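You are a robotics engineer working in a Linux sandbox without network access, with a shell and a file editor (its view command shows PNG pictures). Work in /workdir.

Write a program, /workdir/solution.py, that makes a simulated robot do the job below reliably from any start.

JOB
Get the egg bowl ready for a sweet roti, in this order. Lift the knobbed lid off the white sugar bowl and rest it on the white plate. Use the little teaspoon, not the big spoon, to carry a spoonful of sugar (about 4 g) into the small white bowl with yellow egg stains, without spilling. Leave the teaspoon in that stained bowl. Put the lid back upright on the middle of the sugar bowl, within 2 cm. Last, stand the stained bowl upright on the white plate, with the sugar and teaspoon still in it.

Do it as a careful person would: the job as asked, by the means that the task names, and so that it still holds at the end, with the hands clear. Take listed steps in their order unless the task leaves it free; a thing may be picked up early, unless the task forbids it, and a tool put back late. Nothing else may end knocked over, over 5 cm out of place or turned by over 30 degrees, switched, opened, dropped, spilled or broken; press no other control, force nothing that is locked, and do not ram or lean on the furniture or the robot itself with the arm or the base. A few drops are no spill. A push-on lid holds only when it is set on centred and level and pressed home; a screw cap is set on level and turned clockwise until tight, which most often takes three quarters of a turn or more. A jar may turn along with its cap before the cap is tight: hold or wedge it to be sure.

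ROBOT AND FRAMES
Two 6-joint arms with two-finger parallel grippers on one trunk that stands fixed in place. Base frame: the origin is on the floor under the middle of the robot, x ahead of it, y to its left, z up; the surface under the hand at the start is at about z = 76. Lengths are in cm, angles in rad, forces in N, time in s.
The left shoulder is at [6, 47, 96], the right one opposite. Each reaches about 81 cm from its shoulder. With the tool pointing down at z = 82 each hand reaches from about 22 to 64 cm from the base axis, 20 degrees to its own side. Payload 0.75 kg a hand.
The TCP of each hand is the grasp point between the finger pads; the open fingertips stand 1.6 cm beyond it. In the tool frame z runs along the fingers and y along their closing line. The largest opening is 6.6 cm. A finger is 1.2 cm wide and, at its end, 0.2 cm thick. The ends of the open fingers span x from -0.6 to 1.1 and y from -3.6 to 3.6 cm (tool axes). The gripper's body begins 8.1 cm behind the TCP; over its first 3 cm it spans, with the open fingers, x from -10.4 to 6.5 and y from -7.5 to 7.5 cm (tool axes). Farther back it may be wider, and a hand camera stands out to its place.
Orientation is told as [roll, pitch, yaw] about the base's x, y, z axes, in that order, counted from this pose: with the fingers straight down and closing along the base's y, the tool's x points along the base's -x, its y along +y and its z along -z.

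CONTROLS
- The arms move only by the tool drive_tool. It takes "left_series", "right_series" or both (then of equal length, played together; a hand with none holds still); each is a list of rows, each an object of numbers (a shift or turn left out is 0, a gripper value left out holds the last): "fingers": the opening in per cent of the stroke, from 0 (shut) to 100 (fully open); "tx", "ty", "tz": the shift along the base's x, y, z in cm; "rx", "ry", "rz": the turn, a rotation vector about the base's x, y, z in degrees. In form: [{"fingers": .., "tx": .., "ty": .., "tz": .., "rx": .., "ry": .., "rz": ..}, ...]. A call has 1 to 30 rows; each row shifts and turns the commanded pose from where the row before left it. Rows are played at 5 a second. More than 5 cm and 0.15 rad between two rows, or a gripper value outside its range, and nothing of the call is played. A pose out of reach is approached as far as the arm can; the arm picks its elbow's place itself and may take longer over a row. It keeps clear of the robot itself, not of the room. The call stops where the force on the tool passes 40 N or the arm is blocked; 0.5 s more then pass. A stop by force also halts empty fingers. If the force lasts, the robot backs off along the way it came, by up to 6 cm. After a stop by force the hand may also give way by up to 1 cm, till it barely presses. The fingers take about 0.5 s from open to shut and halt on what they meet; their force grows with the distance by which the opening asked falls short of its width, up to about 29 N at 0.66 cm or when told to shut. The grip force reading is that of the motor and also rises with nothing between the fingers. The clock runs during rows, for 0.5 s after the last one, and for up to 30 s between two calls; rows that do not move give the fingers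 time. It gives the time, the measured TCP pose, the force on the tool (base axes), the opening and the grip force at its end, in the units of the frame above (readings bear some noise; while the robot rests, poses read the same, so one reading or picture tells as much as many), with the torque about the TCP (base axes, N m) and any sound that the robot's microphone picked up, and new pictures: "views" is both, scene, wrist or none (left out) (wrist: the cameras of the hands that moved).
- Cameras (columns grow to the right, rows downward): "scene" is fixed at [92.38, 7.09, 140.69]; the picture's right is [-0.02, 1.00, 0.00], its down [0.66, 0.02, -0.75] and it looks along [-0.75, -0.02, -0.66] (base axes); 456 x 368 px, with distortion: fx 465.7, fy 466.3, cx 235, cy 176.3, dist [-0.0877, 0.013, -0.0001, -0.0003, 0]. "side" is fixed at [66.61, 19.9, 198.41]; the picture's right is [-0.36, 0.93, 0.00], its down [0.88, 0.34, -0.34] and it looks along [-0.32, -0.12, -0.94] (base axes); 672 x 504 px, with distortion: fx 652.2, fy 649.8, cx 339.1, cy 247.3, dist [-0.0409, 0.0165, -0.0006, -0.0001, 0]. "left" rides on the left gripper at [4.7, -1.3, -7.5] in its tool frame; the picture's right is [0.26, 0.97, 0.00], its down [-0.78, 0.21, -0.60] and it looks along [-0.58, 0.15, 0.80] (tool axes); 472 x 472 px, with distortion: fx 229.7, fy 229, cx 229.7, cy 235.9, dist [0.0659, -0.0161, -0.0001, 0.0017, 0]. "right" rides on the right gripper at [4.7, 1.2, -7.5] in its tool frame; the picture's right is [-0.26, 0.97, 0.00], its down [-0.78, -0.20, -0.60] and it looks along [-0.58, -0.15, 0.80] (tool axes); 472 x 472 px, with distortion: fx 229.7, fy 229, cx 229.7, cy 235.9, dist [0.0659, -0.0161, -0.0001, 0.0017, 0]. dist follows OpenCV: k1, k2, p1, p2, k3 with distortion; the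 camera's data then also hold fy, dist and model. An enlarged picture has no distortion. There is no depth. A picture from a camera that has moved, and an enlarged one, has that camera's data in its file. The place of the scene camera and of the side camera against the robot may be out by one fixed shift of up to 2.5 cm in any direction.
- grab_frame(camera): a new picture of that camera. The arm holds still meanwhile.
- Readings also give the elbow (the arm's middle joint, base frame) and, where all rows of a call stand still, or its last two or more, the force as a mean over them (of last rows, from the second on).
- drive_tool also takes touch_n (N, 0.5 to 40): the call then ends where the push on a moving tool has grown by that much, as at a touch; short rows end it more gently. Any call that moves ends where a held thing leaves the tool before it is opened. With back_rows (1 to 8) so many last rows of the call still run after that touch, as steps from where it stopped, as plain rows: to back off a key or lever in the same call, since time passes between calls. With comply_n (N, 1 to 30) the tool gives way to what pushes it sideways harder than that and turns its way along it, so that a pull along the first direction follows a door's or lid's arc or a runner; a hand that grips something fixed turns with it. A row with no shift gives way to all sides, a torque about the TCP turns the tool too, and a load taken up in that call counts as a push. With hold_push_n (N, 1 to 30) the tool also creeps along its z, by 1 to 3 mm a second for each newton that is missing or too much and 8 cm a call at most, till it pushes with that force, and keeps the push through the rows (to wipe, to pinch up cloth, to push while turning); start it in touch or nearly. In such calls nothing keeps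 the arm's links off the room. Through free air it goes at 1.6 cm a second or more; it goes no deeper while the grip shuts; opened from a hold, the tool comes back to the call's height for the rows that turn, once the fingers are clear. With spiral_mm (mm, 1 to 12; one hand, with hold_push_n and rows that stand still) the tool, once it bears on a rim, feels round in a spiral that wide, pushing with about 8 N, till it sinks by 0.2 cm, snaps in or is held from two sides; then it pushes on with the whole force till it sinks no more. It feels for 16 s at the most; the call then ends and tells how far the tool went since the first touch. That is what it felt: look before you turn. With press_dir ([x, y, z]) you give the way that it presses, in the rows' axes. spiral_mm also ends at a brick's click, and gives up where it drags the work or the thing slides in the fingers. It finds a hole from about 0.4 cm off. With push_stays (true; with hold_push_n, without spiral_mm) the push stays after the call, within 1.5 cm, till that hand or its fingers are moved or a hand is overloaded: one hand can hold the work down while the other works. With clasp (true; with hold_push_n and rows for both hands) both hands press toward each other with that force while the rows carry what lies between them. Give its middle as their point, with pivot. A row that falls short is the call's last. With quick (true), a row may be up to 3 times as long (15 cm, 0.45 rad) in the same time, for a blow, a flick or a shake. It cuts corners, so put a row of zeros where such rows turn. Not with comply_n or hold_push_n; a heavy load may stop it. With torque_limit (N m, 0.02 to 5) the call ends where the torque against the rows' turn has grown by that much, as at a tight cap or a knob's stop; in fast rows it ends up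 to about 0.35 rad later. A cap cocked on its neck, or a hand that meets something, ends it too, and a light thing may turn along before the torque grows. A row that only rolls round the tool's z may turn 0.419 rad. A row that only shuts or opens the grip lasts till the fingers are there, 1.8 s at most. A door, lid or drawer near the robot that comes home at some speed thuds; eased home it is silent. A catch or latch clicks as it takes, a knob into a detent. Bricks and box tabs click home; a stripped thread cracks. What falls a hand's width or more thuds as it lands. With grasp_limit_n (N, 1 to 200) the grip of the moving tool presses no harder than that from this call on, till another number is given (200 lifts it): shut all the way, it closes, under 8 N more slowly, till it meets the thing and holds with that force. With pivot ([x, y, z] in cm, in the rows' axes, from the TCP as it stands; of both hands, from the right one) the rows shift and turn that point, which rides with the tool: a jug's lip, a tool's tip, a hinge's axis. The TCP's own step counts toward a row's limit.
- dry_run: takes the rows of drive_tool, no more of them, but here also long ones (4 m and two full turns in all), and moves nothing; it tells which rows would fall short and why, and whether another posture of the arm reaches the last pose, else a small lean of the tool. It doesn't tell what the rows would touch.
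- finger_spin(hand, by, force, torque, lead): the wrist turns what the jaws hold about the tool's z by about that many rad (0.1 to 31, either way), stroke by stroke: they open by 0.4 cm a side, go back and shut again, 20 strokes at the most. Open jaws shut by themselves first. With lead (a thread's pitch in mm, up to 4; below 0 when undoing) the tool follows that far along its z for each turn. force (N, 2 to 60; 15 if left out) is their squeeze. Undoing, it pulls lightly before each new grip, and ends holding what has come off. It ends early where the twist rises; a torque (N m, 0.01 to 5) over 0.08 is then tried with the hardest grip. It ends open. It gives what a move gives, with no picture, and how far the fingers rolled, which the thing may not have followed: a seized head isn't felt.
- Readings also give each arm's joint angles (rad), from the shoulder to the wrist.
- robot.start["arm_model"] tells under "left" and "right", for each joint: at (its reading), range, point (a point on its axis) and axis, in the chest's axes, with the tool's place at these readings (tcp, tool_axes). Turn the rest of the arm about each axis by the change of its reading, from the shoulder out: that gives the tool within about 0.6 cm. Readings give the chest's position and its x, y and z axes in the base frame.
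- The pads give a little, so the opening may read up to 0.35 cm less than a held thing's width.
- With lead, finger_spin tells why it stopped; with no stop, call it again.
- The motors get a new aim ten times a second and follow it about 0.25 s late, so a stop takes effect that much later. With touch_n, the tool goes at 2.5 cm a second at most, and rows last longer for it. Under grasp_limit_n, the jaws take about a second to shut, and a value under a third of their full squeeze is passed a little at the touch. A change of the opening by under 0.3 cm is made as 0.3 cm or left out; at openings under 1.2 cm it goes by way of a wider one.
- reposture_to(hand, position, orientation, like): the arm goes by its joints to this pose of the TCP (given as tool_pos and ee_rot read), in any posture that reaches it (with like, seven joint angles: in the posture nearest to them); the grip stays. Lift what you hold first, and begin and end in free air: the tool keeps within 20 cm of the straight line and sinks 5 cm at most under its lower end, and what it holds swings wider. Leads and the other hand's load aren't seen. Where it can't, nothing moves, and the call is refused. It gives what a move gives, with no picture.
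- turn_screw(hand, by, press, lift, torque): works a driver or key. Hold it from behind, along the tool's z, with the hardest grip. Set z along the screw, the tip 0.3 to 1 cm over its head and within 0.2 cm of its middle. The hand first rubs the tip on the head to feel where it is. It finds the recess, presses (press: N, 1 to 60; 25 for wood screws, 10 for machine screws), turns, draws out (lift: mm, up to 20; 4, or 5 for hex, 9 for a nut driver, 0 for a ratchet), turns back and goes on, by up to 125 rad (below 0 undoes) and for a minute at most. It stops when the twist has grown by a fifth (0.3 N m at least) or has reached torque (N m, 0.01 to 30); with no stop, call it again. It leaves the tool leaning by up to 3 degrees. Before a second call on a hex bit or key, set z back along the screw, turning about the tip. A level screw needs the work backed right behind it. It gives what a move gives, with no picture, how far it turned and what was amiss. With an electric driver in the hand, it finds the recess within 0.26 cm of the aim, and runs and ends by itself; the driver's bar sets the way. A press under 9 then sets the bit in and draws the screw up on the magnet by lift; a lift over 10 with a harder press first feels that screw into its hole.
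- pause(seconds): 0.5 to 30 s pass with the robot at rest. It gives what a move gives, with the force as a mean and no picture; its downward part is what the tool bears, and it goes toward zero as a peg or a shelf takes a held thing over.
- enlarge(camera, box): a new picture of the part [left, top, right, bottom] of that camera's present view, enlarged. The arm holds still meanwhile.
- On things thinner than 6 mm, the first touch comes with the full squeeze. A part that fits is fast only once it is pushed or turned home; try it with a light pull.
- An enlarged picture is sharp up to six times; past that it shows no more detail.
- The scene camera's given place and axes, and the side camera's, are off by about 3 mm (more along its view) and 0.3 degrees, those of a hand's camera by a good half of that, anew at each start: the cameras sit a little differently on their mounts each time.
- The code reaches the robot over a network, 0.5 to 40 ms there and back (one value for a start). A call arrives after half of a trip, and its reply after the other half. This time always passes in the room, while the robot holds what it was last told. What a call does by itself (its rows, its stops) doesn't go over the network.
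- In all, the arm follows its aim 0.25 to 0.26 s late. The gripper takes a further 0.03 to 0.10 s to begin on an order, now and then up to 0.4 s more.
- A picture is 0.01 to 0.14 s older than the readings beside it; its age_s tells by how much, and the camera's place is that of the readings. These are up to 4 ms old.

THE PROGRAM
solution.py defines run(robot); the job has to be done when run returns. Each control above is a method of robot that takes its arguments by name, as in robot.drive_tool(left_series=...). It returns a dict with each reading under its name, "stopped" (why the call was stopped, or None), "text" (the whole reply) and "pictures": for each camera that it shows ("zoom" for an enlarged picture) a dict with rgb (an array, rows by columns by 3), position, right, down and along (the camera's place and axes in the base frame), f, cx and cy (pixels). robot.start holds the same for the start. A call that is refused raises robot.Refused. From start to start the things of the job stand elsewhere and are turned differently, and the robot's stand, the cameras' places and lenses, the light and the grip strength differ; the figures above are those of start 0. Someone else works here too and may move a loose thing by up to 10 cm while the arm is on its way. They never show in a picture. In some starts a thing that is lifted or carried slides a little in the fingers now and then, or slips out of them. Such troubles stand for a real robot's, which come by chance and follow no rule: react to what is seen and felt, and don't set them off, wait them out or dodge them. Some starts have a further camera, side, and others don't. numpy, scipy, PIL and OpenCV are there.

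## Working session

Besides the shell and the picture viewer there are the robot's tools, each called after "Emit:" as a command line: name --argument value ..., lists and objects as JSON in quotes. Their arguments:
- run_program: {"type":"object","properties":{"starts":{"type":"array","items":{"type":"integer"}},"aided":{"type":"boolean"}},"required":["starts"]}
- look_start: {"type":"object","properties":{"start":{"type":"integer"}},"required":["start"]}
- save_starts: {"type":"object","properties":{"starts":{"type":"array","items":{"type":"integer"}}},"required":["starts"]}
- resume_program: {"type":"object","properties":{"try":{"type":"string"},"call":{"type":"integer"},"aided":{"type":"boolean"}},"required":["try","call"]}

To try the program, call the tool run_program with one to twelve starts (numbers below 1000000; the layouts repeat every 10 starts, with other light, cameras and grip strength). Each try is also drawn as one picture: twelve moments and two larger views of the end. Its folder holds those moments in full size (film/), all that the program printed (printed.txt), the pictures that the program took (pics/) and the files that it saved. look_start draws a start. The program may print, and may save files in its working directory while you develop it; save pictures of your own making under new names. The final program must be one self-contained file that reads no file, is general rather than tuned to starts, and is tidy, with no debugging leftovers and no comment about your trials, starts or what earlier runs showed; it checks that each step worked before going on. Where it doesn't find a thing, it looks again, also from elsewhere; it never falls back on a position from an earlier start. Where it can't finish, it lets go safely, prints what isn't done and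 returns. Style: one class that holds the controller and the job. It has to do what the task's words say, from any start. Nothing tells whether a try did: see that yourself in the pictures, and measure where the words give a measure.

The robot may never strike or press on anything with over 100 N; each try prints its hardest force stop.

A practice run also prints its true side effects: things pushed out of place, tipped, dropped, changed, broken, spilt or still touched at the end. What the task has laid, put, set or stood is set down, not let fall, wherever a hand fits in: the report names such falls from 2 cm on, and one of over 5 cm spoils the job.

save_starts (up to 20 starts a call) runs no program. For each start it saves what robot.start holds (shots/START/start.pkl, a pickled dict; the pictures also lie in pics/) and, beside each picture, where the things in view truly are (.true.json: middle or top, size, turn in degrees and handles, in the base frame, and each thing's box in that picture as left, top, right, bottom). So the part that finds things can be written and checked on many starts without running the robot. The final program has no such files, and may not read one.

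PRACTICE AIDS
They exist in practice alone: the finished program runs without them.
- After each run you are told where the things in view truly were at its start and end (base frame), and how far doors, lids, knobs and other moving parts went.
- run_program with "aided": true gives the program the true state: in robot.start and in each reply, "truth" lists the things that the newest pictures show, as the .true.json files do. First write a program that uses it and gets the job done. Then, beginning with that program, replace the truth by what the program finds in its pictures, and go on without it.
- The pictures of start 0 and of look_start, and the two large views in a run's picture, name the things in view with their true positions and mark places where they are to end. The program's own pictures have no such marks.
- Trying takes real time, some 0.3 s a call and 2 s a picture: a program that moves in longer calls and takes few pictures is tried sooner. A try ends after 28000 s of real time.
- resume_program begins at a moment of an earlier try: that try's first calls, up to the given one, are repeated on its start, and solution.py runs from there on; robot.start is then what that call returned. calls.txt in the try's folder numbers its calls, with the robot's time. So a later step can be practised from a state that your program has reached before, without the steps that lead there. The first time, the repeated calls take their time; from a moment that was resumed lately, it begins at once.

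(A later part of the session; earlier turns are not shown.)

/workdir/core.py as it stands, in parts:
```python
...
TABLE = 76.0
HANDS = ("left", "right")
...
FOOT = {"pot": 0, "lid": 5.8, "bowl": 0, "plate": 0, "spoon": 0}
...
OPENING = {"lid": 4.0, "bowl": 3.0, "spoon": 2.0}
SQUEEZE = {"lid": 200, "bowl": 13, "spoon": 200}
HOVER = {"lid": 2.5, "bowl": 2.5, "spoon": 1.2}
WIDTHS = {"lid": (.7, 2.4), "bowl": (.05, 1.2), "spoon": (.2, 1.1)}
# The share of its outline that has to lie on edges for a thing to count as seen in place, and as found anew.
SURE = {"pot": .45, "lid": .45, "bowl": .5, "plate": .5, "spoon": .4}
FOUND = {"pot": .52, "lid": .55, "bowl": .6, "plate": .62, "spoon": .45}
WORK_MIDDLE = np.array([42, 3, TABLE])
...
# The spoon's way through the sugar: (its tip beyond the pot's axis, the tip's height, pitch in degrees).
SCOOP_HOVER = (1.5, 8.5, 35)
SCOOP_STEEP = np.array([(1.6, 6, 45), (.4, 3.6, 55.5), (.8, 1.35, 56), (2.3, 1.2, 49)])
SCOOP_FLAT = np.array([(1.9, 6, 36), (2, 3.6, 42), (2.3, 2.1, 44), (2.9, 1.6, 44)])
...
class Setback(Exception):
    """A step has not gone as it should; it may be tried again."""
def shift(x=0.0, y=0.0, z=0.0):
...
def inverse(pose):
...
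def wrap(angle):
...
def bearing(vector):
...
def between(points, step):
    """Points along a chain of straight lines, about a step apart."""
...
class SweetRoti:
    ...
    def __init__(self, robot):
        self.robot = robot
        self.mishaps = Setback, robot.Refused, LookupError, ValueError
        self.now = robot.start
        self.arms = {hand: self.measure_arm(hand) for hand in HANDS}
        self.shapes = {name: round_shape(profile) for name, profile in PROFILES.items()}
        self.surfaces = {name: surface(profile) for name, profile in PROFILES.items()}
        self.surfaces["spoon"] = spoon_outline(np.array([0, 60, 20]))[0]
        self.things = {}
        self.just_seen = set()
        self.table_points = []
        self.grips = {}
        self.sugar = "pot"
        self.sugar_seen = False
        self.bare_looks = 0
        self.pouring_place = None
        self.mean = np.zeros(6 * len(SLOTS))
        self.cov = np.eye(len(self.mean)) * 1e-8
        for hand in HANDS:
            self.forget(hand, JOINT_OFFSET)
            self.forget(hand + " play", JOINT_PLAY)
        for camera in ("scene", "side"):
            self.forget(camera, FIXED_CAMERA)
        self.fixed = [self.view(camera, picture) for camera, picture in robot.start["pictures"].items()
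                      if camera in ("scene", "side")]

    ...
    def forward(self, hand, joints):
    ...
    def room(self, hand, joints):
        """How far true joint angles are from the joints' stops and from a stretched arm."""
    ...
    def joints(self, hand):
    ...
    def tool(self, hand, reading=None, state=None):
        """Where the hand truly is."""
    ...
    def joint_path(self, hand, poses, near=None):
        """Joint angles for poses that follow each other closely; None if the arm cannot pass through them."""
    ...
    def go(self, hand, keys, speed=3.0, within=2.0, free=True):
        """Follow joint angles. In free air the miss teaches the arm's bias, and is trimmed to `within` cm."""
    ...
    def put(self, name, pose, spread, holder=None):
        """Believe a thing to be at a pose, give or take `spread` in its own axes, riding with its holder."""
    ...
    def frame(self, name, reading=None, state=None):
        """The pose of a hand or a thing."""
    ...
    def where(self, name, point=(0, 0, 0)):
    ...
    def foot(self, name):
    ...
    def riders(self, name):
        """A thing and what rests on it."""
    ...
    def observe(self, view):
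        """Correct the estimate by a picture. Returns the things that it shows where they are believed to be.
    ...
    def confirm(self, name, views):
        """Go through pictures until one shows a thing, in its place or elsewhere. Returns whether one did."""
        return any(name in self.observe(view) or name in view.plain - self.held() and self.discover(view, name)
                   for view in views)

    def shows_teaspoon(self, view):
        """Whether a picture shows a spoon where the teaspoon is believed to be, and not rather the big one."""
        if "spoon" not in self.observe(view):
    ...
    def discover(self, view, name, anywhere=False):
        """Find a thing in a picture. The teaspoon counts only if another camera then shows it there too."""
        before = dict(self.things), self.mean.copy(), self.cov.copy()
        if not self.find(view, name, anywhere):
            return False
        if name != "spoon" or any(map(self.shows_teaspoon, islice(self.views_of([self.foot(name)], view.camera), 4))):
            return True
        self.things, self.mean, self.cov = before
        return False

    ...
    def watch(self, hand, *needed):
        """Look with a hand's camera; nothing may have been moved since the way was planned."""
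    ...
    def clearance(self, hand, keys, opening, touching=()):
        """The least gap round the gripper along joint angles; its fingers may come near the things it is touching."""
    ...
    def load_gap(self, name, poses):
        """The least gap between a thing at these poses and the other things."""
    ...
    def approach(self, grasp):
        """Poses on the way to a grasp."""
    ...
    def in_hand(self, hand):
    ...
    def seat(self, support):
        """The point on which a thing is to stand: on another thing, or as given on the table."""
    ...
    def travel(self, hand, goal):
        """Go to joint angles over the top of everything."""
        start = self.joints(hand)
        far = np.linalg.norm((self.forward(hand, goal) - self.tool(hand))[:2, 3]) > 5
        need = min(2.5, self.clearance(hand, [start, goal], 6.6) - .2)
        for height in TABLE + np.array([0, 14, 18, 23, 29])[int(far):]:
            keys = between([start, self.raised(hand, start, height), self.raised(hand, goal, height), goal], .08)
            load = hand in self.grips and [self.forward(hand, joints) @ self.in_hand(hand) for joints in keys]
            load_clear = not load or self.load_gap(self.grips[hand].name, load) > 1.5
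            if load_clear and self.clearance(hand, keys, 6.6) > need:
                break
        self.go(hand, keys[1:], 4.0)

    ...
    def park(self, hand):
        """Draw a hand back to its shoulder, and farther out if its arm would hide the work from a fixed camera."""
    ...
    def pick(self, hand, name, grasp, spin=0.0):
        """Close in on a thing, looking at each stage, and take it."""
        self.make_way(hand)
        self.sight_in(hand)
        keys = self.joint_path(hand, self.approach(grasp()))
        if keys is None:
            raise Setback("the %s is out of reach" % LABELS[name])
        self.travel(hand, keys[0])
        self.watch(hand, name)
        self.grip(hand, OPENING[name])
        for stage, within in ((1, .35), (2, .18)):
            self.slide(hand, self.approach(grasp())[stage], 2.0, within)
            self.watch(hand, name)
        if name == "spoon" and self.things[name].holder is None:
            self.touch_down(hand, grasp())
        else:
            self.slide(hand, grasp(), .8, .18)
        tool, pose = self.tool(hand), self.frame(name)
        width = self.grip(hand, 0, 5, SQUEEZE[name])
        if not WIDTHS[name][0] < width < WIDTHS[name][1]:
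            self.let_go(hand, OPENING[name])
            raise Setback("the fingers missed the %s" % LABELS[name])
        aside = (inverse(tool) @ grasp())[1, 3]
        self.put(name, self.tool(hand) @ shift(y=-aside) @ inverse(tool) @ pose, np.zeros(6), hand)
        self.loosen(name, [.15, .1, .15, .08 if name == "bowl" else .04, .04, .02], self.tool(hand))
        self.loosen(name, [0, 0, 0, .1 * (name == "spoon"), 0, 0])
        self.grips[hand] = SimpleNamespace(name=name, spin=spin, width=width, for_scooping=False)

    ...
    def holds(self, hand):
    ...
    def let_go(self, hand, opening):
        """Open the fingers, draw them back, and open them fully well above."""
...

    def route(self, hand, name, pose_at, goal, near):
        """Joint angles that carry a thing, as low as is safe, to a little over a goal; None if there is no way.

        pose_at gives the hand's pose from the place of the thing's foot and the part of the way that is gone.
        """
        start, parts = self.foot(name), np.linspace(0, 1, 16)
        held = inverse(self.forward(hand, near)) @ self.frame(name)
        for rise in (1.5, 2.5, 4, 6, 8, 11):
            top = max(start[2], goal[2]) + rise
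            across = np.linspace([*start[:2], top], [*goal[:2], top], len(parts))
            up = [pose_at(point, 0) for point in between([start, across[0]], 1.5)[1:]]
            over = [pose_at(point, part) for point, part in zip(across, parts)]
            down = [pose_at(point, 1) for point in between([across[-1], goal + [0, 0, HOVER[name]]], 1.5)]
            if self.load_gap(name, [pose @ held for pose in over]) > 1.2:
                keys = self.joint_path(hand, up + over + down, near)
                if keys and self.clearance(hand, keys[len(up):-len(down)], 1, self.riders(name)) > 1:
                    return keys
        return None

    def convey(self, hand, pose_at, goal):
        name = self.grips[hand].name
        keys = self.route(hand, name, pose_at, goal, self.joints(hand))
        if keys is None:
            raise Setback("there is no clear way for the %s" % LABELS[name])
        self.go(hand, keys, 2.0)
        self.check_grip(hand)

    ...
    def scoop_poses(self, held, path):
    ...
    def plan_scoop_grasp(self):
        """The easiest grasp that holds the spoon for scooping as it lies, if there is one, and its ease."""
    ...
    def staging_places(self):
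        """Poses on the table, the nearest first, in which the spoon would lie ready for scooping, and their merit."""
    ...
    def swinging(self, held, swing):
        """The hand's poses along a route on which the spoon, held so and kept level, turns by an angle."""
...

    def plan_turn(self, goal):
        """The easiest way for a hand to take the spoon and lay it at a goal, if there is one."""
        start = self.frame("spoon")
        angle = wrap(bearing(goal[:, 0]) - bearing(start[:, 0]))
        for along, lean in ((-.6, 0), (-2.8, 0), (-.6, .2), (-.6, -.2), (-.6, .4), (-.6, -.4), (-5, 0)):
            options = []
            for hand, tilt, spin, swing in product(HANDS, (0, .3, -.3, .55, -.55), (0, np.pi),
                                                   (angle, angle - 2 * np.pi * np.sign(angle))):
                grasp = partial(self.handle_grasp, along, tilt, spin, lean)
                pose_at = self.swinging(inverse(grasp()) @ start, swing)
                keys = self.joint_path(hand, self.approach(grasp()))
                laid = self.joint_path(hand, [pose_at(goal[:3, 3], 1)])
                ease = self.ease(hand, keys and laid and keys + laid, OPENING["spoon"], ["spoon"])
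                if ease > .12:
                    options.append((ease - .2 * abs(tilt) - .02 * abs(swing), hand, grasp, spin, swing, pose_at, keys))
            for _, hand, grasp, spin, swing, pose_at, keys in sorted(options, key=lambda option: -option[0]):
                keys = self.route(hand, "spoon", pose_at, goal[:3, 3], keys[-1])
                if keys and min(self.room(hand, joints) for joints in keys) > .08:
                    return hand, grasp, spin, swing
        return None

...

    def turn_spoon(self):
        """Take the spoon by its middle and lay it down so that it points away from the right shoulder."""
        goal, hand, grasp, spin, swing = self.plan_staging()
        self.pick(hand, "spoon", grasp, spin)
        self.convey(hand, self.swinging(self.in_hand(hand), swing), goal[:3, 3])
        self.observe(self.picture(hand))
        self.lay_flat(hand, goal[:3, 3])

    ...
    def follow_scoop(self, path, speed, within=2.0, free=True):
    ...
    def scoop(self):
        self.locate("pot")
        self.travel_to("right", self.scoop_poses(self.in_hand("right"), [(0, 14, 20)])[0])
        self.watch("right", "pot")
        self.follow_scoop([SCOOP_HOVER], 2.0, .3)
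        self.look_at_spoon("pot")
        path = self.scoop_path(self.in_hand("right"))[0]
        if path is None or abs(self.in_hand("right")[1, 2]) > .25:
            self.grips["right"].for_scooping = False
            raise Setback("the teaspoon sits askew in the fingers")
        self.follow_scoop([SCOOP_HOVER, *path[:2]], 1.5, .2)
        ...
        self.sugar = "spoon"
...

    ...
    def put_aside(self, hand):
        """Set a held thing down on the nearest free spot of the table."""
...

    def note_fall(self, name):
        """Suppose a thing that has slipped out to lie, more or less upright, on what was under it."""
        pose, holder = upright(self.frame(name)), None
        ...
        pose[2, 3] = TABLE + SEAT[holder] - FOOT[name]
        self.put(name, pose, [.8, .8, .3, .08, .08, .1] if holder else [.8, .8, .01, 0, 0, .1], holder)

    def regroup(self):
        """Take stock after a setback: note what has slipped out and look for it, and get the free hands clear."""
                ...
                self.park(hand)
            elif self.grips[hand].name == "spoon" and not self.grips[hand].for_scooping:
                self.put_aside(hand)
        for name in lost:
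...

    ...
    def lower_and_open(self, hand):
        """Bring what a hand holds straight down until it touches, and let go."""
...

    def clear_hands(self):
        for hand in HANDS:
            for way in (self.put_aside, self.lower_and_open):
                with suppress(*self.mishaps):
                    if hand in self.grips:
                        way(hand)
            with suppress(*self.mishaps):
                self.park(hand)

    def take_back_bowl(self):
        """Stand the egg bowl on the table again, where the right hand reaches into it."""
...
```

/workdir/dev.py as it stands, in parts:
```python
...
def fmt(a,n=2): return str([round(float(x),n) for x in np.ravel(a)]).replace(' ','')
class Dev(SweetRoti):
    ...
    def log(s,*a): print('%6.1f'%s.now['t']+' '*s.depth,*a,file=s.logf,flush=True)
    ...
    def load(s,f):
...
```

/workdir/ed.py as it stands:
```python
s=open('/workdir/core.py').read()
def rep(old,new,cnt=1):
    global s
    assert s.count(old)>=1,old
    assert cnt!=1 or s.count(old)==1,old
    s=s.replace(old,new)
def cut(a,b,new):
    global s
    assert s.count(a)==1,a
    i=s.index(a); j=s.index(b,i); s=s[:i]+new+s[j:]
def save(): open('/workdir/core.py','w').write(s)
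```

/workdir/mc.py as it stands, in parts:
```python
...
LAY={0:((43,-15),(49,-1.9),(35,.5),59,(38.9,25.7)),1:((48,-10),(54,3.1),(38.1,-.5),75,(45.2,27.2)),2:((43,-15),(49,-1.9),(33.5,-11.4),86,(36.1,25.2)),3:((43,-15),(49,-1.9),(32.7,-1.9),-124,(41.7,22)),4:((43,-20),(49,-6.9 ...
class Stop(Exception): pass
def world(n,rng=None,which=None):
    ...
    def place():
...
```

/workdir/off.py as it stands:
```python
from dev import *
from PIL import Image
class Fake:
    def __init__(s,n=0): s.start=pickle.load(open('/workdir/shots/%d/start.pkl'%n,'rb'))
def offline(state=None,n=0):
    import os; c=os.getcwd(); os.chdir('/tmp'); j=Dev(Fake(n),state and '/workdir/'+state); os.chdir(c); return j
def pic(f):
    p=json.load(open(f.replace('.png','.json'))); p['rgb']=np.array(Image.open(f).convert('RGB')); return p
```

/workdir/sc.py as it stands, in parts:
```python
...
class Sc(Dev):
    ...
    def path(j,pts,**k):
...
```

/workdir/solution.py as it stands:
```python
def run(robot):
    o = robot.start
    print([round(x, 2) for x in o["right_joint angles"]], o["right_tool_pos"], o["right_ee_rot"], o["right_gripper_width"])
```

View /tmp/m.png

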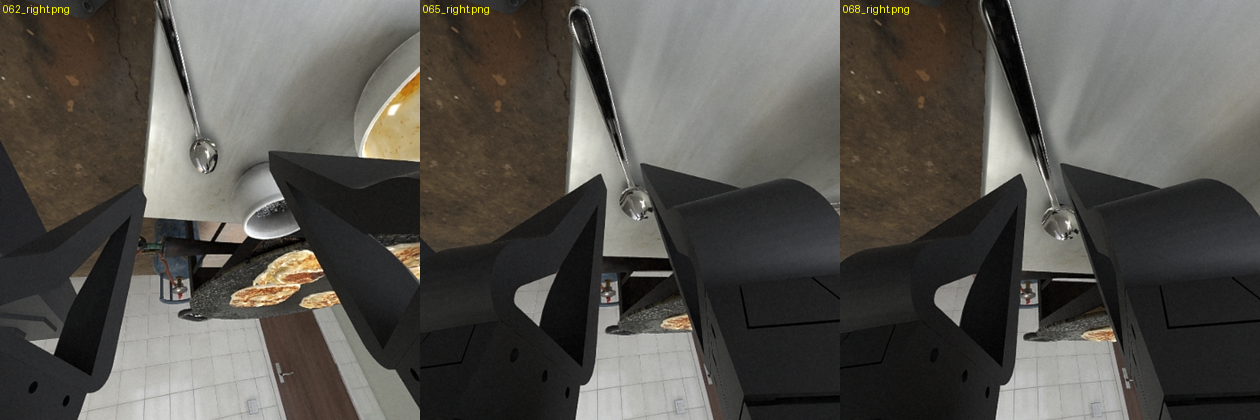

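```bash
cd /workdir && cp core.py solution.py
cat mc.py; grep -n "self.route\|put_aside\|lower_and_open" core.py
```

```text
"""offline planning Monte-Carlo"""
from off import *
import sys
LAY={0:((43,-15),(49,-1.9),(35,.5),59,(38.9,25.7)),1:((48,-10),(54,3.1),(38.1,-.5),75,(45.2,27.2)),2:((43,-15),(49,-1.9),(33.5,-11.4),86,(36.1,25.2)),3:((43,-15),(49,-1.9),(32.7,-1.9),-124,(41.7,22)),4:((43,-20),(49,-6.9),(34.7,-15.9),-94,(35.1,12.2)),5:((43,-10),(49,3.1),(33.3,8.3),85,(39.5,32.4)),6:((43,-15),(49,-1.9),(32.3,-.3),86,(41.3,22.6)),7:((43,-15),(49,-1.9),(33.2,-2.1),125,(40,20.4)),8:((43,-15),(49,-1.9),(32.2,-8.3),-60,(40.7,16.3)),9:((43,-15),(49,-1.9),(33.6,-1.9),121,(36.8,21.5))}
class Stop(Exception): pass
def world(n,rng=None,which=None):
    pot,bowl,sp,yaw,plate=LAY[n]; P={'pot':np.array(pot,float),'bowl':np.array(bowl,float),'plate':np.array(plate,float),'spoon':np.array(sp,float)}
    j=offline(None,0); j.log=lambda *a:None
    def place():
        for k in ('bowl','pot','plate'): j.put(k,shift(*P[k],TABLE),np.zeros(6))
        j.put('spoon',shift(*P['spoon'],TABLE)@turn(z=np.radians(yaw)),np.zeros(6)); j.put('lid',j.frame('pot'),np.zeros(6),'pot')
    d=np.zeros(2)
    if which:
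        edge=pot[0]-14; P0=P[which].copy(); big=apply(shift(pot[0]+12.4,pot[1]+6.2,TABLE)@turn(z=.47),[(u,0,0) for u in range(-8,9)])[:,:2]; pan=np.array(pot)+[23,22.4]
        for _ in range(500):
            a=rng.uniform(0,6.283); d=rng.uniform(4,10)*np.array([np.cos(a),np.sin(a)]); P[which]=P0+d; place()
            pts=apply(j.frame(which),j.surfaces[which])[:,:2]
            if cKDTree(j.cloud(j.riders(which))[:,:2]).query(pts)[0].min()>1 and cKDTree(big).query(pts)[0].min()>2 and np.linalg.norm(pts-pan,axis=1).min()>10 and pts[pts[:,0].argmin(),0]>edge-(3 if which=='plate' else .5) and pts[:,1].min()>pot[1]-14: break
    place()
    j.confirm=lambda *a:True
    for k in ('bowl','pot','plate','spoon'): j.locate(k)
    return j,d
def trial(j):
    o=[]
    def mv(name,sup):
        p=j.plan_move(name,sup)
        if p: o.append('%s>%s:%s'%(name[0],sup[:2],p[0][0]))
        else:
            p,spot=j.plan_relay(name); j.put(name,shift(*spot-[0,0,FOOT[name]]),np.zeros(6)); q=j.plan_move(name,sup)
            if not q: raise Setback('relay fails for '+name)
            o.append('%s>%s:%s+%s'%(name[0],sup[:2],p[0][0],q[0][0]))
        j.put(name,shift(*j.seat(sup)-[0,0,FOOT[name]]),np.zeros(6),sup)
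    try:
        mv('lid','plate')
        g=j.plan_scoop_grasp()[0]
        if not g:
            goal,hand,grasp,*_=j.plan_staging(); o.append('turn:%s%s %s'%(hand[0],fmt(grasp.args,1),fmt([*goal[:2,3],np.degrees(bearing(goal[:,0]))],0)))
            j.put('spoon',goal,np.zeros(6)); g=j.plan_scoop_grasp()[0]
        held=inverse(g())@j.frame('spoon'); j.in_hand=lambda h:held; j.grips['right']=SimpleNamespace(name='spoon')
        path,fl=j.scoop_path(held); o.append('tilt%d flat%.2f'%(round(np.degrees(g.args[1])),fl))
        if path is None: raise Setback('no scoop')
        b=j.where('bowl'); hd=j.heading('right',b)
        q=j.solve('right',j.level('right',held,0,SPOON_TIP,b+apply(turn(z=hd),(2.3,0,9)))); j.joints=lambda h:q
        keys,roll=j.plan_pour(); o.append('roll%d room%.2f'%(roll,min(j.room('right',k) for k in keys)))
        sp=j.laying(roll)[-1]@held; del j.joints; j.grips={}
        j.put('spoon',spoon_pose(b,bearing(sp[:,0]),*LEANS['bowl']),np.zeros(6),'bowl')
        mv('lid','pot'); mv('bowl','plate')
    except Setback as e: o.append('FAIL '+str(e))
    return ' '.join(o)
if __name__=='__main__':
    if len(sys.argv)==1:
        for n in range(10): t=time.time(); print(n,trial(world(n)[0]),'%.0fs'%(time.time()-t),flush=True)
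    else:
        rng=np.random.default_rng(int(sys.argv[3]) if len(sys.argv)>3 else 0)
        for which in sys.argv[1].split(','):
            for i in range(int(sys.argv[2])):
                j,d=world(i%10,rng,which); t=time.time(); r=trial(j)
                if 'FAIL' in r or 'flat0.00' not in r or time.time()-t>8: print(which,i%10,fmt(d,0),r,'%.0fs'%(time.time()-t),flush=True)
1345:        keys = self.route(hand, name, pose_at, goal, self.joints(hand))
1471:                keys = self.route(hand, "spoon", pose_at, goal[:3, 3], keys[-1])
1664:    def put_aside(self, hand):
1672:                    and self.route(hand, name, pose_at, spot, self.joints(hand))):
1701:                self.put_aside(hand)
1720:    def lower_and_open(self, hand):
1729:            for way in (self.put_aside, self.lower_and_open):
```

```bash
cd /workdir && cat > /tmp/e3.py <<'EOF'
import sys; sys.path.insert(0,'/workdir')
from ed import *
cut('    def route(self, hand, name, pose_at, goal, near):','    def convey(','''    def route(self, hand, name, pose_at, goal, near, rises=RISES):
        """Joint angles that carry a thing, as low as is safe, to a little over a goal; None if there is no way.

        pose_at gives the hand's pose from the place of the thing's foot and the part of its turn that is made.
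        The spoon may make that turn after its way across, along it, or before it.
        """
        start, evenly = self.foot(name), np.linspace(0, 1, 21)
        early, late = np.minimum(2 * evenly, 1), np.maximum(2 * evenly - 1, 0)
        timings = [(early, late), (evenly, evenly), (late, early)] if name == "spoon" else [(evenly, evenly)]
        held = inverse(self.forward(hand, near)) @ self.frame(name)
        for rise, (gone, turned) in product(rises, timings):
            across = start + np.outer(gone, goal - start)
            across[:, 2] = max(start[2], goal[2]) + rise
            over = [pose_at(point, part) for point, part in zip(across, turned)]
            if self.load_gap(name, [pose @ held for pose in over]) > 1.2:
                up = [pose_at(point, 0) for point in between([start, across[0]], 1.5)[1:]]
                down = [pose_at(point, 1) for point in between([across[-1], goal + [0, 0, HOVER[name]]], 1.5)]
                keys = self.joint_path(hand, up + over + down, near)
                if keys and self.clearance(hand, keys[len(up):-len(down)], 1, self.riders(name)) > 1:
                    return keys
        return None

''')
rep('''HOVER = {"lid": 2.5, "bowl": 2.5, "spoon": 1.2}
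''','''HOVER = {"lid": 2.5, "bowl": 2.5, "spoon": 1.2}
RISES = (1.5, 2.5, 4, 6, 8, 11)
# Ways to take the spoon for turning it, the surest first: (how far along it, the fingers' lean to the side).
TURNING_GRASPS = ((-.6, 0), (-2.8, 0), (-.6, .2), (-.6, -.2), (-.6, .4), (-.6, -.4), (-5, 0))
''')
cut('    def plan_turn(self, goal):','    def turn_spoon(','''    def plan_turn(self, goal, along, lean, rises, margin):
        """The easiest way to take the spoon so and lay it at a goal that leaves the joints a margin, if any."""
        start, options = self.frame("spoon"), []
        angle = wrap(bearing(goal[:, 0]) - bearing(start[:, 0]))
        for hand, tilt, spin, swing in product(HANDS, (0, .3, -.3, .55, -.55), (0, np.pi),
                                               (angle, angle - 2 * np.pi * np.sign(angle))):
            grasp = partial(self.handle_grasp, along, tilt, spin, lean)
            pose_at = self.swinging(inverse(grasp()) @ start, swing)
            keys = self.joint_path(hand, self.approach(grasp()))
            laid = self.joint_path(hand, [pose_at(goal[:3, 3], 1)])
            ease = self.ease(hand, keys and laid and keys + laid, OPENING["spoon"], ["spoon"])
            if ease > margin:
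                options.append((ease - .2 * abs(tilt) - .02 * abs(swing), hand, grasp, spin, swing, pose_at, keys))
        for _, hand, grasp, spin, swing, pose_at, keys in sorted(options, key=lambda option: -option[0]):
            keys = self.route(hand, "spoon", pose_at, goal[:3, 3], keys[-1], rises)
            if keys and min(self.room(hand, joints) for joints in keys) > margin:
                return hand, grasp, spin, swing
        return None

    def plan_staging(self):
        """A place where the spoon would lie well, and a way to bring it there: a low and roomy one if there is any."""
        places = sorted(islice(self.staging_places(), 40), key=lambda place: -place[1])[::7]
        for grasps, rises, margin in ((TURNING_GRASPS[:2], RISES[:2], .25), (TURNING_GRASPS, RISES, .08)):
            for (goal, _), grasp in product(places, grasps):
                plan = self.plan_turn(goal, *grasp, rises, margin)
                if plan:
                    return (goal, *plan)
        raise Setback("there is no room to turn the teaspoon round")

''')
rep('''        """Go to joint angles over the top of everything."""
        start = self.joints(hand)
        far = np.linalg.norm((self.forward(hand, goal) - self.tool(hand))[:2, 3]) > 5
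        need = min(2.5, self.clearance(hand, [start, goal], 6.6) - .2)
        for height in TABLE + np.array([0, 14, 18, 23, 29])[int(far):]:
''','''        """Go to joint angles over the top of everything; with a load, no higher than is needed."""
        start = self.joints(hand)
        far = np.linalg.norm((self.forward(hand, goal) - self.tool(hand))[:2, 3]) > 5
        need = min(2.5, self.clearance(hand, [start, goal], 6.6) - .2)
        for height in TABLE + np.array([0, 10, 14, 18, 23, 29])[far * (1 + (hand not in self.grips)):]:
''')
rep('''self.scoop_poses(self.in_hand("right"), [(0, 14, 20)])[0])
        self.watch("right", "pot")
        self.follow_scoop([SCOOP_HOVER], 2.0, .3)''','''self.scoop_poses(self.in_hand("right"), [SCOOP_ARRIVAL])[0])
        self.watch("right", "pot")
        self.follow_scoop([SCOOP_ARRIVAL, SCOOP_HOVER], 2.0, .3)''')
rep('SCOOP_HOVER = (1.5, 8.5, 35)\n','SCOOP_ARRIVAL = (1.5, 9.5, 5)\nSCOOP_HOVER = (1.5, 8.5, 35)\n')
# strict sighting after a fall or a miss
rep('''        self.just_seen = set()
''','''        self.just_seen = set()
        self.doubted = set()
''')
rep('''        """Go through pictures until one shows a thing, in its place or elsewhere. Returns whether one did."""
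        return any(name in self.observe(view) or name in view.plain - self.held() and self.discover(view, name)
                   for view in views)''','''        """Go through pictures until one shows a thing, in its place or elsewhere. Returns whether one did.

        A thing that fell, or that the fingers missed, is doubted: it has to be discovered anew.
        """
        return any(name in self.observe(view) - self.doubted
                   or name in (view.plain | self.doubted) - self.held() and self.discover(view, name) for view in views)''')
rep('''view.camera), 4))):
            return True
''','''view.camera), 4))):
            self.doubted.discard(name)
            return True
''')
rep('''            self.let_go(hand, OPENING[name])
            raise Setback("the fingers missed''','''            self.doubted.add(name)
            self.let_go(hand, OPENING[name])
            raise Setback("the fingers missed''')
rep('''[.8, .8, .01, 0, 0, .1], holder)
''','''[.8, .8, .01, 0, 0, .1], holder)
        self.doubted.add(name)
''')
rep('''        """Suppose a thing that has slipped out to lie, more or less upright, on what was under it."""''',
'''        """Suppose a thing that has left the fingers to lie, more or less upright, on what was under it."""''')
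rep('''not self.grips[hand].for_scooping:
                self.put_aside(hand)''','''not self.grips[hand].for_scooping:
                self.unload(hand)''')
cut('    def lower_and_open(self, hand):','    def take_back_bowl(','''    def clear_hands(self):
        for hand in HANDS:
            with suppress(*self.mishaps):
                if hand in self.grips:
                    self.unload(hand)
            with suppress(*self.mishaps):
                self.park(hand)

''')
rep('''    def note_fall(self, name):''','''    def lower_and_open(self, hand):
        """Bring what a hand holds straight down until it touches, and let go."""
        drop = max(self.foot(self.grips[hand].name)[2] - TABLE, .5)
        self.arms[hand].command = None
        self.now = self.robot.drive_tool(touch_n=8, **{hand + "_series": [{"tz": -drop / 30}] * 30})
        grip = self.grips.pop(hand)
        self.note_fall(grip.name)
        self.let_go(hand, grip.width + 1.3)

    def unload(self, hand):
        """Set down what a hand holds: on a free spot if there is a way to one, else where it is."""
        try:
            self.put_aside(hand)
        except self.mishaps:
            if hand not in self.grips or not self.holds(hand):
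                raise
            self.lower_and_open(hand)

    def note_fall(self, name):''')
save()
EOF
python3 /tmp/e3.py && python3 -c "import core" && awk 'length>120{print FILENAME":"NR": "length}' core.py; cat > rise.py <<'EOF'
"""offline: height and joint margin of the planned spoon turn"""
from mc import *
def one(j):
    j.put('lid',shift(*j.seat('plate')-[0,0,FOOT['lid']]),np.zeros(6),'plate')
    if j.plan_scoop_grasp()[0]: return 'direct'
    try: goal,hand,grasp,spin,swing=j.plan_staging()
    except Setback as e: return 'FAIL'
    near=j.joint_path(hand,j.approach(grasp()))[-1]; held=inverse(grasp())@j.frame('spoon')
    keys=j.route(hand,'spoon',j.swinging(held,swing),goal[:3,3],near)
    top=max((j.forward(hand,k)@held)[2,3] for k in keys)-TABLE
    return '%s%s swing %d goal %s top %.1f room %.2f'%(hand[0],fmt(grasp.args,1),np.degrees(swing),fmt([*goal[:2,3],np.degrees(bearing(goal[:,0]))],0),top,min(j.room(hand,k) for k in keys))
if __name__=='__main__':
    if len(sys.argv)==1:
        for n in range(10): t=time.time(); print(n,one(world(n)[0]),'%.0fs'%(time.time()-t),flush=True)
    else:
        rng=np.random.default_rng(1)
        for which in sys.argv[1].split(','):
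            for i in range(int(sys.argv[2])):
                j,d=world(i%10,rng,which); t=time.time(); r=one(j)
                if r!='direct' and (r=='FAIL' or float(r.split()[-3])>3 or float(r.split()[-1])<.25): print(which,i%10,fmt(d,0),r,'%.0fs'%(time.time()-t),flush=True)
EOF
python3 rise.py
```

```text
Traceback (most recent call last):
  File "/workdir/rise.py", line 14, in <module>
    for n in range(10): t=time.time(); print(n,one(world(n)[0]),'%.0fs'%(time.time()-t),flush=True)
                                                   ~~~~~^^^
  File "/workdir/mc.py", line 8, in world
    j=offline(None,0); j.log=lambda *a:None
  File "/workdir/off.py", line 6, in offline
    import os; c=os.getcwd(); os.chdir('/tmp'); j=Dev(Fake(n),state and '/workdir/'+state); os.chdir(c); return j
                                                  ~~~^^^^^^^^^^^^^^^^^^^^^^^^^^^^^^^^^^^^^
  File "/workdir/dev.py", line 23, in __init__
    super().__init__(robot); s.note_truth(robot.start)
    ~~~~~~~~~~~~~~~~^^^^^^^
  File "/workdir/core.py", line 283, in __init__
    self.mishaps = Setback, robot.Refused, LookupError, ValueError
                            ^^^^^^^^^^^^^
AttributeError: 'Fake' object has no attribute 'Refused'
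```

```bash
cd /workdir && sed -i 's/^class Fake:/class Fake:\n    Refused=KeyboardInterrupt/' off.py && head -5 off.py | cut -c1-150 && python3 rise.py
```

```text
from dev import *
from PIL import Image
class Fake:
    Refused=KeyboardInterrupt
    def __init__(s,n=0): s.start=pickle.load(open('/workdir/shots/%d/start.pkl'%n,'rb'))
0 direct 0s
1 direct 0s
2 direct 0s
3 l[-0.6,0.0,3.1,0.0] swing -192 goal [36.0,2.0,44.0] top 1.5 room 0.30 5s
4 r[-0.6,0.0,0.0,0.0] swing 163 goal [34.0,-6.0,70.0] top 2.5 room 0.45 5s
5 direct 0s
6 direct 0s
7 r[-0.6,0.3,0.0,0.0] swing -81 goal [38.0,3.0,43.0] top 1.5 room 0.39 5s
8 r[-0.6,0.3,0.0,0.0] swing 100 goal [38.0,-2.0,41.0] top 1.5 room 0.47 5s
9 r[-0.6,0.6,0.0,0.0] swing -79 goal [39.0,2.0,41.0] top 1.5 room 0.47 4s
```

```bash
cd /workdir && timeout 560 python3 rise.py spoon,pot,bowl,plate 20 | cut -c1-120; cat > sol_drop.py <<'EOF'
"""practice only: emulate a slip by opening the fingers part-way through a carry. DROPS: layout -> [(thing, n-th play with it held, fraction)]"""
import sys; sys.path.insert(0,'/workdir')
from dev import *
import mc, json
class Drop(Dev):
    plan=None; count={}
    def play(s,hand,commands):
        if s.plan is None and len(s.things)==5:
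            p=s.where('plate')[:2]; lay=min(mc.LAY,key=lambda n:np.linalg.norm(p-mc.LAY[n][4])+np.linalg.norm(s.where('spoon')[:2]-mc.LAY[n][2]))
            s.plan=json.load(open('/workdir/drops.json')).get(str(lay),[]); s.log('DROPS',lay,s.plan)
        if hand in s.grips:
            g=s.grips[hand]; key=g.name+('S' if g.for_scooping else ''); n=s.count[key]=s.count.get(key,0)+1
            for k,m,part in s.plan or []:
                if (k,m)==(key,n):
                    super().play(hand,commands[:max(1,int(part*len(commands)))])
                    s.log('FORCED DROP',key,'foot',fmt(s.foot(g.name),1))
                    s.grip(hand,g.width+1,2); s.grip(hand,0,3); s.arms[hand].command=None
                    raise Setback('forced drop')
        super().play(hand,commands)
def run(robot):
    Drop(robot).run()
EOF
cat > drops.json <<'EOF'
{"8":[["spoon",1,0.7]],"3":[["spoon",1,0.9]],"4":[["spoon",1,0.7],["spoonS",2,0.5]],"0":[["spoonS",2,0.4]],"2":[["spoonS",2,0.8]],"5":[["lid",1,0.5]],"6":[["bowl",1,0.6]],"1":[["spoonS",2,1.0]]}
EOF
```

```text
spoon 4 [2.0,5.0] r[-0.6,0.6,0.0,0.0] swing 131 goal [40.0,-3.0,38.0] top 8.0 room 0.20 10s
spoon 6 [8.0,-2.0] l[-0.6,-0.3,3.1,-0.4] swing -44 goal [42.0,6.0,41.0] top 8.0 room 0.43 8s
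spoon 7 [3.0,8.0] l[-2.8,0.0,3.1,0.0] swing -83 goal [40.0,4.0,42.0] top 4.0 room 0.32 8s
spoon 3 [5.0,-4.0] l[-0.6,0.0,3.1,0.2] swing -193 goal [42.0,8.0,42.0] top 8.0 room 0.20 7s
pot 8 [-2.0,4.0] r[-0.6,0.3,0.0,0.0] swing 103 goal [36.0,0.0,43.0] top 8.0 room 0.10 13s
bowl 4 [-7.0,3.0] r[-0.6,0.3,0.0,0.0] swing 126 goal [38.0,-14.0,32.0] top 8.0 room 0.42 10s
bowl 4 [-7.0,3.0] r[-0.6,0.0,3.1,0.0] swing -182 goal [34.0,-14.0,84.0] top 8.0 room 0.52 7s
bowl 7 [-6.0,5.0] r[-2.8,0.3,0.0,0.0] swing -50 goal [34.0,3.0,75.0] top 4.0 room 0.49 7s
bowl 9 [-7.0,7.0] r[-0.6,0.6,0.0,0.0] swing -120 goal [39.0,-4.0,1.0] top 8.0 room 0.48 4s
plate 4 [5.0,-1.0] r[-0.6,0.6,0.0,0.0] swing 131 goal [40.0,-3.0,38.0] top 8.0 room 0.36 11s
```

```bash
cd /workdir && cp sol_drop.py solution.py
```

```text
(no output)
```

Emit:
run_program --starts '[70,71,72,73,74,75,76,78]' --aided true

```text
start 70: the program ran to its end; ended at 399 s after 294 calls; force stops 0; side effects: none; picture: runs/065_start70/film.png
truly, at the start (base frame, cm): sugar bowl lid middle [43.0, -15.0, 83.6], turned 90.0 degrees; used plate middle [38.9, 25.7, 77.0], turned 125.0 degrees; teaspoon middle [35.0, 0.5, 76.7], turned 59.0 degrees; sugar bowl middle [43.0, -15.0, 79.2], turned 90.0 degrees; small white bowl middle [49.0, -1.9, 79.1], turned 90.0 degrees; steel spoon middle [55.4, -8.8, 76.7], turned 27.0 degrees; eggshell chip middle [52.0, 6.6, 76.2], turned 90.0 degrees; big-blistered roti middle [62.3, -33.2, 80.4]; square steel pan middle [66.0, 7.4, 81.0], turned 56.0 degrees
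truly, at the end (base frame, cm): sugar bowl lid middle [43.0, -14.9, 83.6], turned 86.0 degrees; used plate middle [38.9, 25.7, 77.0], turned 125.0 degrees; teaspoon middle [41.6, 23.6, 81.4], turned 140.0 degrees; sugar bowl middle [43.0, -14.9, 79.2], turned 88.0 degrees; small white bowl middle [39.2, 25.6, 79.7], turned 108.0 degrees; dough ball middle [39.5, 49.1, 78.1]; dough ball middle [39.2, 57.6, 78.1]; dough ball middle [47.9, 49.5, 78.1]; dough tray middle [43.5, 58.0, 76.9], turned 92.0 degrees; gas knob middle [29.3, -49.3, 66.0], turned to 0.0 degrees (shut 0.0, open 150.0); dough ball middle [47.6, 58.0, 78.1]; dough ball middle [39.0, 66.2, 78.1]; big-blistered roti middle [62.3, -33.2, 80.4]; dough ball middle [47.4, 66.6, 78.1]; dark-freckled roti middle [61.7, -49.7, 80.3]
truly, parts that move: gas knob turns from 0 (shut) to 150 (open) degrees: 0 at the start, 0 to 0 on the way, 0 at the end

start 71: the program ran to its end; ended at 311 s after 233 calls; force stops 0; side effects: none; picture: runs/065_start71/film.png
truly, at the start (base frame, cm): sugar bowl lid middle [48.0, -10.0, 83.6], turned 90.0 degrees; used plate middle [45.2, 27.2, 77.0], turned 10.0 degrees; teaspoon middle [38.1, -0.5, 76.7], turned 75.0 degrees; sugar bowl middle [48.0, -10.0, 79.2], turned 90.0 degrees; small white bowl middle [54.0, 3.1, 79.1], turned 90.0 degrees; eggshell chip middle [57.0, 11.6, 76.2], turned 90.0 degrees
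truly, at the end (base frame, cm): sugar bowl lid middle [48.0, -9.9, 83.6], turned 87.0 degrees; used plate middle [45.2, 27.2, 77.0], turned 10.0 degrees; teaspoon middle [48.3, 24.9, 81.5], turned 127.0 degrees; sugar bowl middle [48.0, -10.0, 79.2], turned 90.0 degrees; small white bowl middle [45.3, 27.0, 79.7], turned 106.0 degrees; dough ball middle [44.5, 54.1, 78.1]; gas knob middle [34.3, -44.3, 66.0], turned to 0.0 degrees (shut 0.0, open 150.0); dough ball middle [44.2, 62.6, 78.1]; dough ball middle [52.9, 54.5, 78.1]; dough tray middle [48.5, 63.0, 76.9], turned 92.0 degrees; dough ball middle [52.6, 63.0, 78.1]
truly, parts that move: gas knob turns from 0 (shut) to 150 (open) degrees: 0 at the start, 0 to 0 on the way, 0 at the end

start 72: the program ran to its end; ended at 372 s after 276 calls; force stops 0; side effects: none; picture: runs/065_start72/film.png
truly, at the start (base frame, cm): sugar bowl lid middle [43.0, -15.0, 83.6], turned 90.0 degrees; used plate middle [36.1, 25.2, 77.0], turned -77.0 degrees; teaspoon middle [33.5, -11.4, 76.7], turned 86.0 degrees; sugar bowl middle [43.0, -15.0, 79.2], turned 90.0 degrees; small white bowl middle [49.0, -1.9, 79.1], turned 90.0 degrees; eggshell chip middle [52.0, 6.6, 76.2], turned 90.0 degrees; steel spoon middle [55.4, -8.8, 76.7], turned 27.0 degrees; square steel pan middle [66.0, 7.4, 81.0], turned 56.0 degrees; big-blistered roti middle [62.3, -33.2, 80.4]; dough ball middle [39.5, 49.1, 78.1]
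truly, at the end (base frame, cm): sugar bowl lid middle [42.9, -15.1, 83.6], turned 88.0 degrees; used plate middle [36.1, 25.2, 77.0], turned -77.0 degrees; teaspoon middle [37.8, 21.6, 81.6], turned 122.0 degrees; sugar bowl middle [42.9, -15.0, 79.2], turned 89.0 degrees; small white bowl middle [36.2, 25.2, 79.7], turned 115.0 degrees; dough ball middle [39.5, 49.1, 78.1]; dough ball middle [39.2, 57.6, 78.1]; dough ball middle [47.9, 49.5, 78.1]; dough tray middle [43.5, 58.0, 76.9], turned 92.0 degrees; gas knob middle [29.3, -49.3, 66.0], turned to 0.0 degrees (shut 0.0, open 150.0); dough ball middle [47.6, 58.0, 78.1]; dough ball middle [39.0, 66.2, 78.1]; big-blistered roti middle [62.3, -33.2, 80.4]; dough ball middle [47.4, 66.6, 78.1]; dark-freckled roti middle [61.7, -49.7, 80.3]
truly, parts that move: gas knob turns from 0 (shut) to 150 (open) degrees: 0 at the start, 0 to 0 on the way, 0 at the end

start 73: the program ran to its end; ended at 384 s after 266 calls; force stops 0; side effects: none; picture: runs/065_start73/film.png
truly, at the start (base frame, cm): sugar bowl lid middle [43.0, -15.0, 83.6], turned 90.0 degrees; used plate middle [41.7, 22.0, 77.0], turned 166.0 degrees; teaspoon middle [32.7, -1.9, 76.7], turned -124.0 degrees; sugar bowl middle [43.0, -15.0, 79.2], turned 90.0 degrees; small white bowl middle [49.0, -1.9, 79.1], turned 90.0 degrees; eggshell chip middle [52.0, 6.6, 76.2], turned 90.0 degrees; steel spoon middle [55.4, -8.8, 76.7], turned 27.0 degrees; big-blistered roti middle [62.3, -33.2, 80.4]; square steel pan middle [66.0, 7.4, 81.0], turned 56.0 degrees; dough ball middle [39.5, 49.1, 78.1]; dough ball middle [47.9, 49.5, 78.1]; dark-freckled roti middle [61.7, -49.7, 80.3]; fried dough scrap middle [76.6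, -18.1, 79.8], turned 90.0 degrees
truly, at the end (base frame, cm): sugar bowl lid middle [43.0, -15.0, 83.6], turned 91.0 degrees; used plate middle [41.7, 22.0, 77.0], turned 166.0 degrees; teaspoon middle [44.6, 19.2, 81.6], turned 137.0 degrees; sugar bowl middle [43.0, -15.0, 79.2], turned 90.0 degrees; small white bowl middle [41.8, 22.0, 79.7], turned 104.0 degrees; dough ball middle [39.5, 49.1, 78.1]; dough ball middle [39.2, 57.6, 78.1]; dough ball middle [47.9, 49.5, 78.1]; dough tray middle [43.5, 58.0, 76.9], turned 92.0 degrees; gas knob middle [29.3, -49.3, 66.0], turned to 0.0 degrees (shut 0.0, open 150.0); dough ball middle [47.6, 58.0, 78.1]; dough ball middle [39.0, 66.2, 78.1]; dough ball middle [47.4, 66.6, 78.1]; big-blistered roti middle [62.3, -33.2, 80.4]
truly, parts that move: gas knob turns from 0 (shut) to 150 (open) degrees: 0 at the start, 0 to 0 on the way, 0 at the end

start 74: the program ran to its end; ended at 1093 s after 431 calls; force stops 0; side effects: spoon tipped; spoon was pushed out of place; spoon is still touched; teaspoon was dropped, not set down; teaspoon was let fall 7 cm into its place; picture: runs/065_start74/film.png
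truly, at the start (base frame, cm): sugar bowl lid middle [43.0, -20.0, 83.6], turned 90.0 degrees; used plate middle [35.1, 12.2, 77.0], turned -92.0 degrees; teaspoon middle [34.7, -15.9, 76.7], turned -94.0 degrees; sugar bowl middle [43.0, -20.0, 79.2], turned 90.0 degrees; small white bowl middle [49.0, -6.9, 79.1], turned 90.0 degrees; eggshell chip middle [52.0, 1.6, 76.2], turned 90.0 degrees; square steel pan middle [66.0, 2.4, 81.0], turned 56.0 degrees; steel spoon middle [55.4, -13.8, 76.7], turned 27.0 degrees; big-blistered roti middle [62.3, -38.2, 80.4]; dough ball middle [39.5, 44.1, 78.1]; dough ball middle [47.9, 44.5, 78.1]
truly, at the end (base frame, cm): sugar bowl lid middle [35.0, 12.4, 78.4], turned 118.0 degrees; used plate middle [35.1, 12.2, 77.0], turned -92.0 degrees; teaspoon middle [47.8, -10.5, 80.8], turned 25.0 degrees; sugar bowl middle [43.0, -20.0, 79.2], turned 90.0 degrees; small white bowl middle [50.7, -8.8, 79.1], turned 103.0 degrees; steel spoon middle [24.9, -38.8, 101.5], turned 18.0 degrees; dough ball middle [39.5, 44.1, 78.1]; dough ball middle [39.2, 52.6, 78.1]; dough ball middle [47.9, 44.5, 78.1]; dough tray middle [43.5, 53.0, 76.9], turned 92.0 degrees; dough ball middle [39.0, 61.2, 78.1]; dough ball middle [47.6, 53.0, 78.1]; gas knob middle [29.3, -54.3, 66.0], turned to 0.0 degrees (shut 0.0, open 150.0); dough ball middle [47.4, 61.6, 78.1]; big-blistered roti middle [62.3, -38.2, 80.4]
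truly, parts that move: gas knob turns from 0 (shut) to 150 (open) degrees: 0 at the start, 0 to 0 on the way, 0 at the end

start 75: the program ran to its end; ended at 178 s after 113 calls; force stops 0; side effects: sugar bowl lid was dropped, not set down; picture: runs/065_start75/film.png
truly, at the start (base frame, cm): sugar bowl lid middle [43.0, -10.0, 83.6], turned 90.0 degrees; used plate middle [39.5, 32.4, 77.0], turned -36.0 degrees; teaspoon middle [33.3, 8.3, 76.7], turned 85.0 degrees; sugar bowl middle [43.0, -10.0, 79.2], turned 90.0 degrees; small white bowl middle [49.0, 3.1, 79.1], turned 90.0 degrees; steel spoon middle [55.4, -3.8, 76.7], turned 27.0 degrees; eggshell chip middle [52.0, 11.6, 76.2], turned 90.0 degrees; big-blistered roti middle [62.3, -28.2, 80.4]; square steel pan middle [66.0, 12.4, 81.0], turned 56.0 degrees
truly, at the end (base frame, cm): sugar bowl lid middle [38.9, 1.3, 77.8], turned -29.0 degrees; used plate middle [39.5, 32.4, 77.0], turned -36.0 degrees; teaspoon middle [33.3, 8.3, 76.7], turned 85.0 degrees; sugar bowl middle [43.0, -10.0, 79.2], turned 90.0 degrees; small white bowl middle [49.0, 3.1, 79.1], turned 90.0 degrees; dough ball middle [39.5, 54.2, 78.1]; dough ball middle [47.9, 54.5, 78.1]; gas knob middle [29.3, -44.2, 66.0], turned to 0.0 degrees (shut 0.0, open 150.0); dough ball middle [39.2, 62.6, 78.1]; dough tray middle [43.5, 63.0, 76.9], turned 92.0 degrees; dough ball middle [47.6, 63.0, 78.1]; dough ball middle [38.9, 71.2, 78.1]; dark-freckled roti middle [61.8, -44.7, 80.3]; big-blistered roti middle [62.3, -28.2, 80.4]
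truly, parts that move: gas knob turns from 0 (shut) to 150 (open) degrees: 0 at the start, 0 to 0 on the way, 0 at the end

start 76: the program ran to its end; ended at 314 s after 224 calls; force stops 0; side effects: none; picture: runs/065_start76/film.png
truly, at the start (base frame, cm): sugar bowl lid middle [43.0, -15.0, 83.6], turned 90.0 degrees; used plate middle [41.3, 22.6, 77.0], turned 150.0 degrees; teaspoon middle [32.3, -0.3, 76.7], turned 86.0 degrees; sugar bowl middle [43.0, -15.0, 79.2], turned 90.0 degrees; small white bowl middle [49.0, -1.9, 79.1], turned 90.0 degrees; eggshell chip middle [52.0, 6.6, 76.2], turned 90.0 degrees; steel spoon middle [55.4, -8.8, 76.7], turned 27.0 degrees; square steel pan middle [66.0, 7.4, 81.0], turned 56.0 degrees; big-blistered roti middle [62.3, -33.2, 80.4]; dough ball middle [39.5, 49.1, 78.1]
truly, at the end (base frame, cm): sugar bowl lid middle [43.0, -15.1, 83.6], turned 90.0 degrees; used plate middle [41.3, 22.6, 77.0], turned 150.0 degrees; teaspoon middle [43.0, 19.3, 81.4], turned 106.0 degrees; sugar bowl middle [43.0, -15.0, 79.2], turned 90.0 degrees; small white bowl middle [41.8, 22.4, 79.7], turned 105.0 degrees; dough ball middle [39.5, 49.1, 78.1]; dough ball middle [39.2, 57.6, 78.1]; dough ball middle [47.9, 49.5, 78.1]; dough tray middle [43.5, 58.0, 76.9], turned 92.0 degrees; gas knob middle [29.3, -49.3, 66.0], turned to 0.0 degrees (shut 0.0, open 150.0); dough ball middle [47.6, 58.0, 78.1]; dough ball middle [39.0, 66.2, 78.1]; big-blistered roti middle [62.3, -33.2, 80.4]; dough ball middle [47.4, 66.6, 78.1]; dark-freckled roti middle [61.7, -49.7, 80.3]
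truly, parts that move: gas knob turns from 0 (shut) to 150 (open) degrees: 0 at the start, 0 to 0 on the way, 0 at the end

start 78: the program ran to its end; ended at 282 s after 171 calls; force stops 0; side effects: none; picture: runs/065_start78/film.png
truly, at the start (base frame, cm): sugar bowl lid middle [43.0, -15.0, 83.6], turned 90.0 degrees; used plate middle [40.7, 16.3, 77.0], turned -5.0 degrees; teaspoon middle [32.2, -8.3, 76.7], turned -60.0 degrees; sugar bowl middle [43.0, -15.0, 79.2], turned 90.0 degrees; small white bowl middle [49.0, -1.9, 79.1], turned 90.0 degrees; eggshell chip middle [52.0, 6.6, 76.2], turned 90.0 degrees; big-blistered roti middle [62.3, -33.2, 80.4]; steel spoon middle [55.4, -8.8, 76.7], turned 27.0 degrees; square steel pan middle [66.0, 7.4, 81.0], turned 56.0 degrees; dough ball middle [39.5, 49.1, 78.1]; dark-freckled roti middle [61.7, -49.7, 80.3]
truly, at the end (base frame, cm): sugar bowl lid middle [41.0, 16.1, 78.4], turned 102.0 degrees; used plate middle [40.7, 16.3, 77.0], turned -5.0 degrees; teaspoon middle [37.4, -12.0, 76.7], turned 42.0 degrees; sugar bowl middle [43.0, -15.0, 79.2], turned 90.0 degrees; small white bowl middle [49.0, -1.9, 79.1], turned 90.0 degrees; dough ball middle [39.5, 49.1, 78.1]; dough ball middle [39.2, 57.6, 78.1]; dough ball middle [47.9, 49.5, 78.1]; dough tray middle [43.5, 58.0, 76.9], turned 92.0 degrees; gas knob middle [29.3, -49.3, 66.0], turned to 0.0 degrees (shut 0.0, open 150.0); dough ball middle [47.6, 58.0, 78.1]; dough ball middle [39.0, 66.2, 78.1]; dough ball middle [47.4, 66.6, 78.1]; big-blistered roti middle [62.3, -33.2, 80.4]; dark-freckled roti middle [61.7, -49.7, 80.3]
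truly, parts that move: gas knob turns from 0 (shut) to 150 (open) degrees: 0 at the start, 0 to 0 on the way, 0 at the end
```

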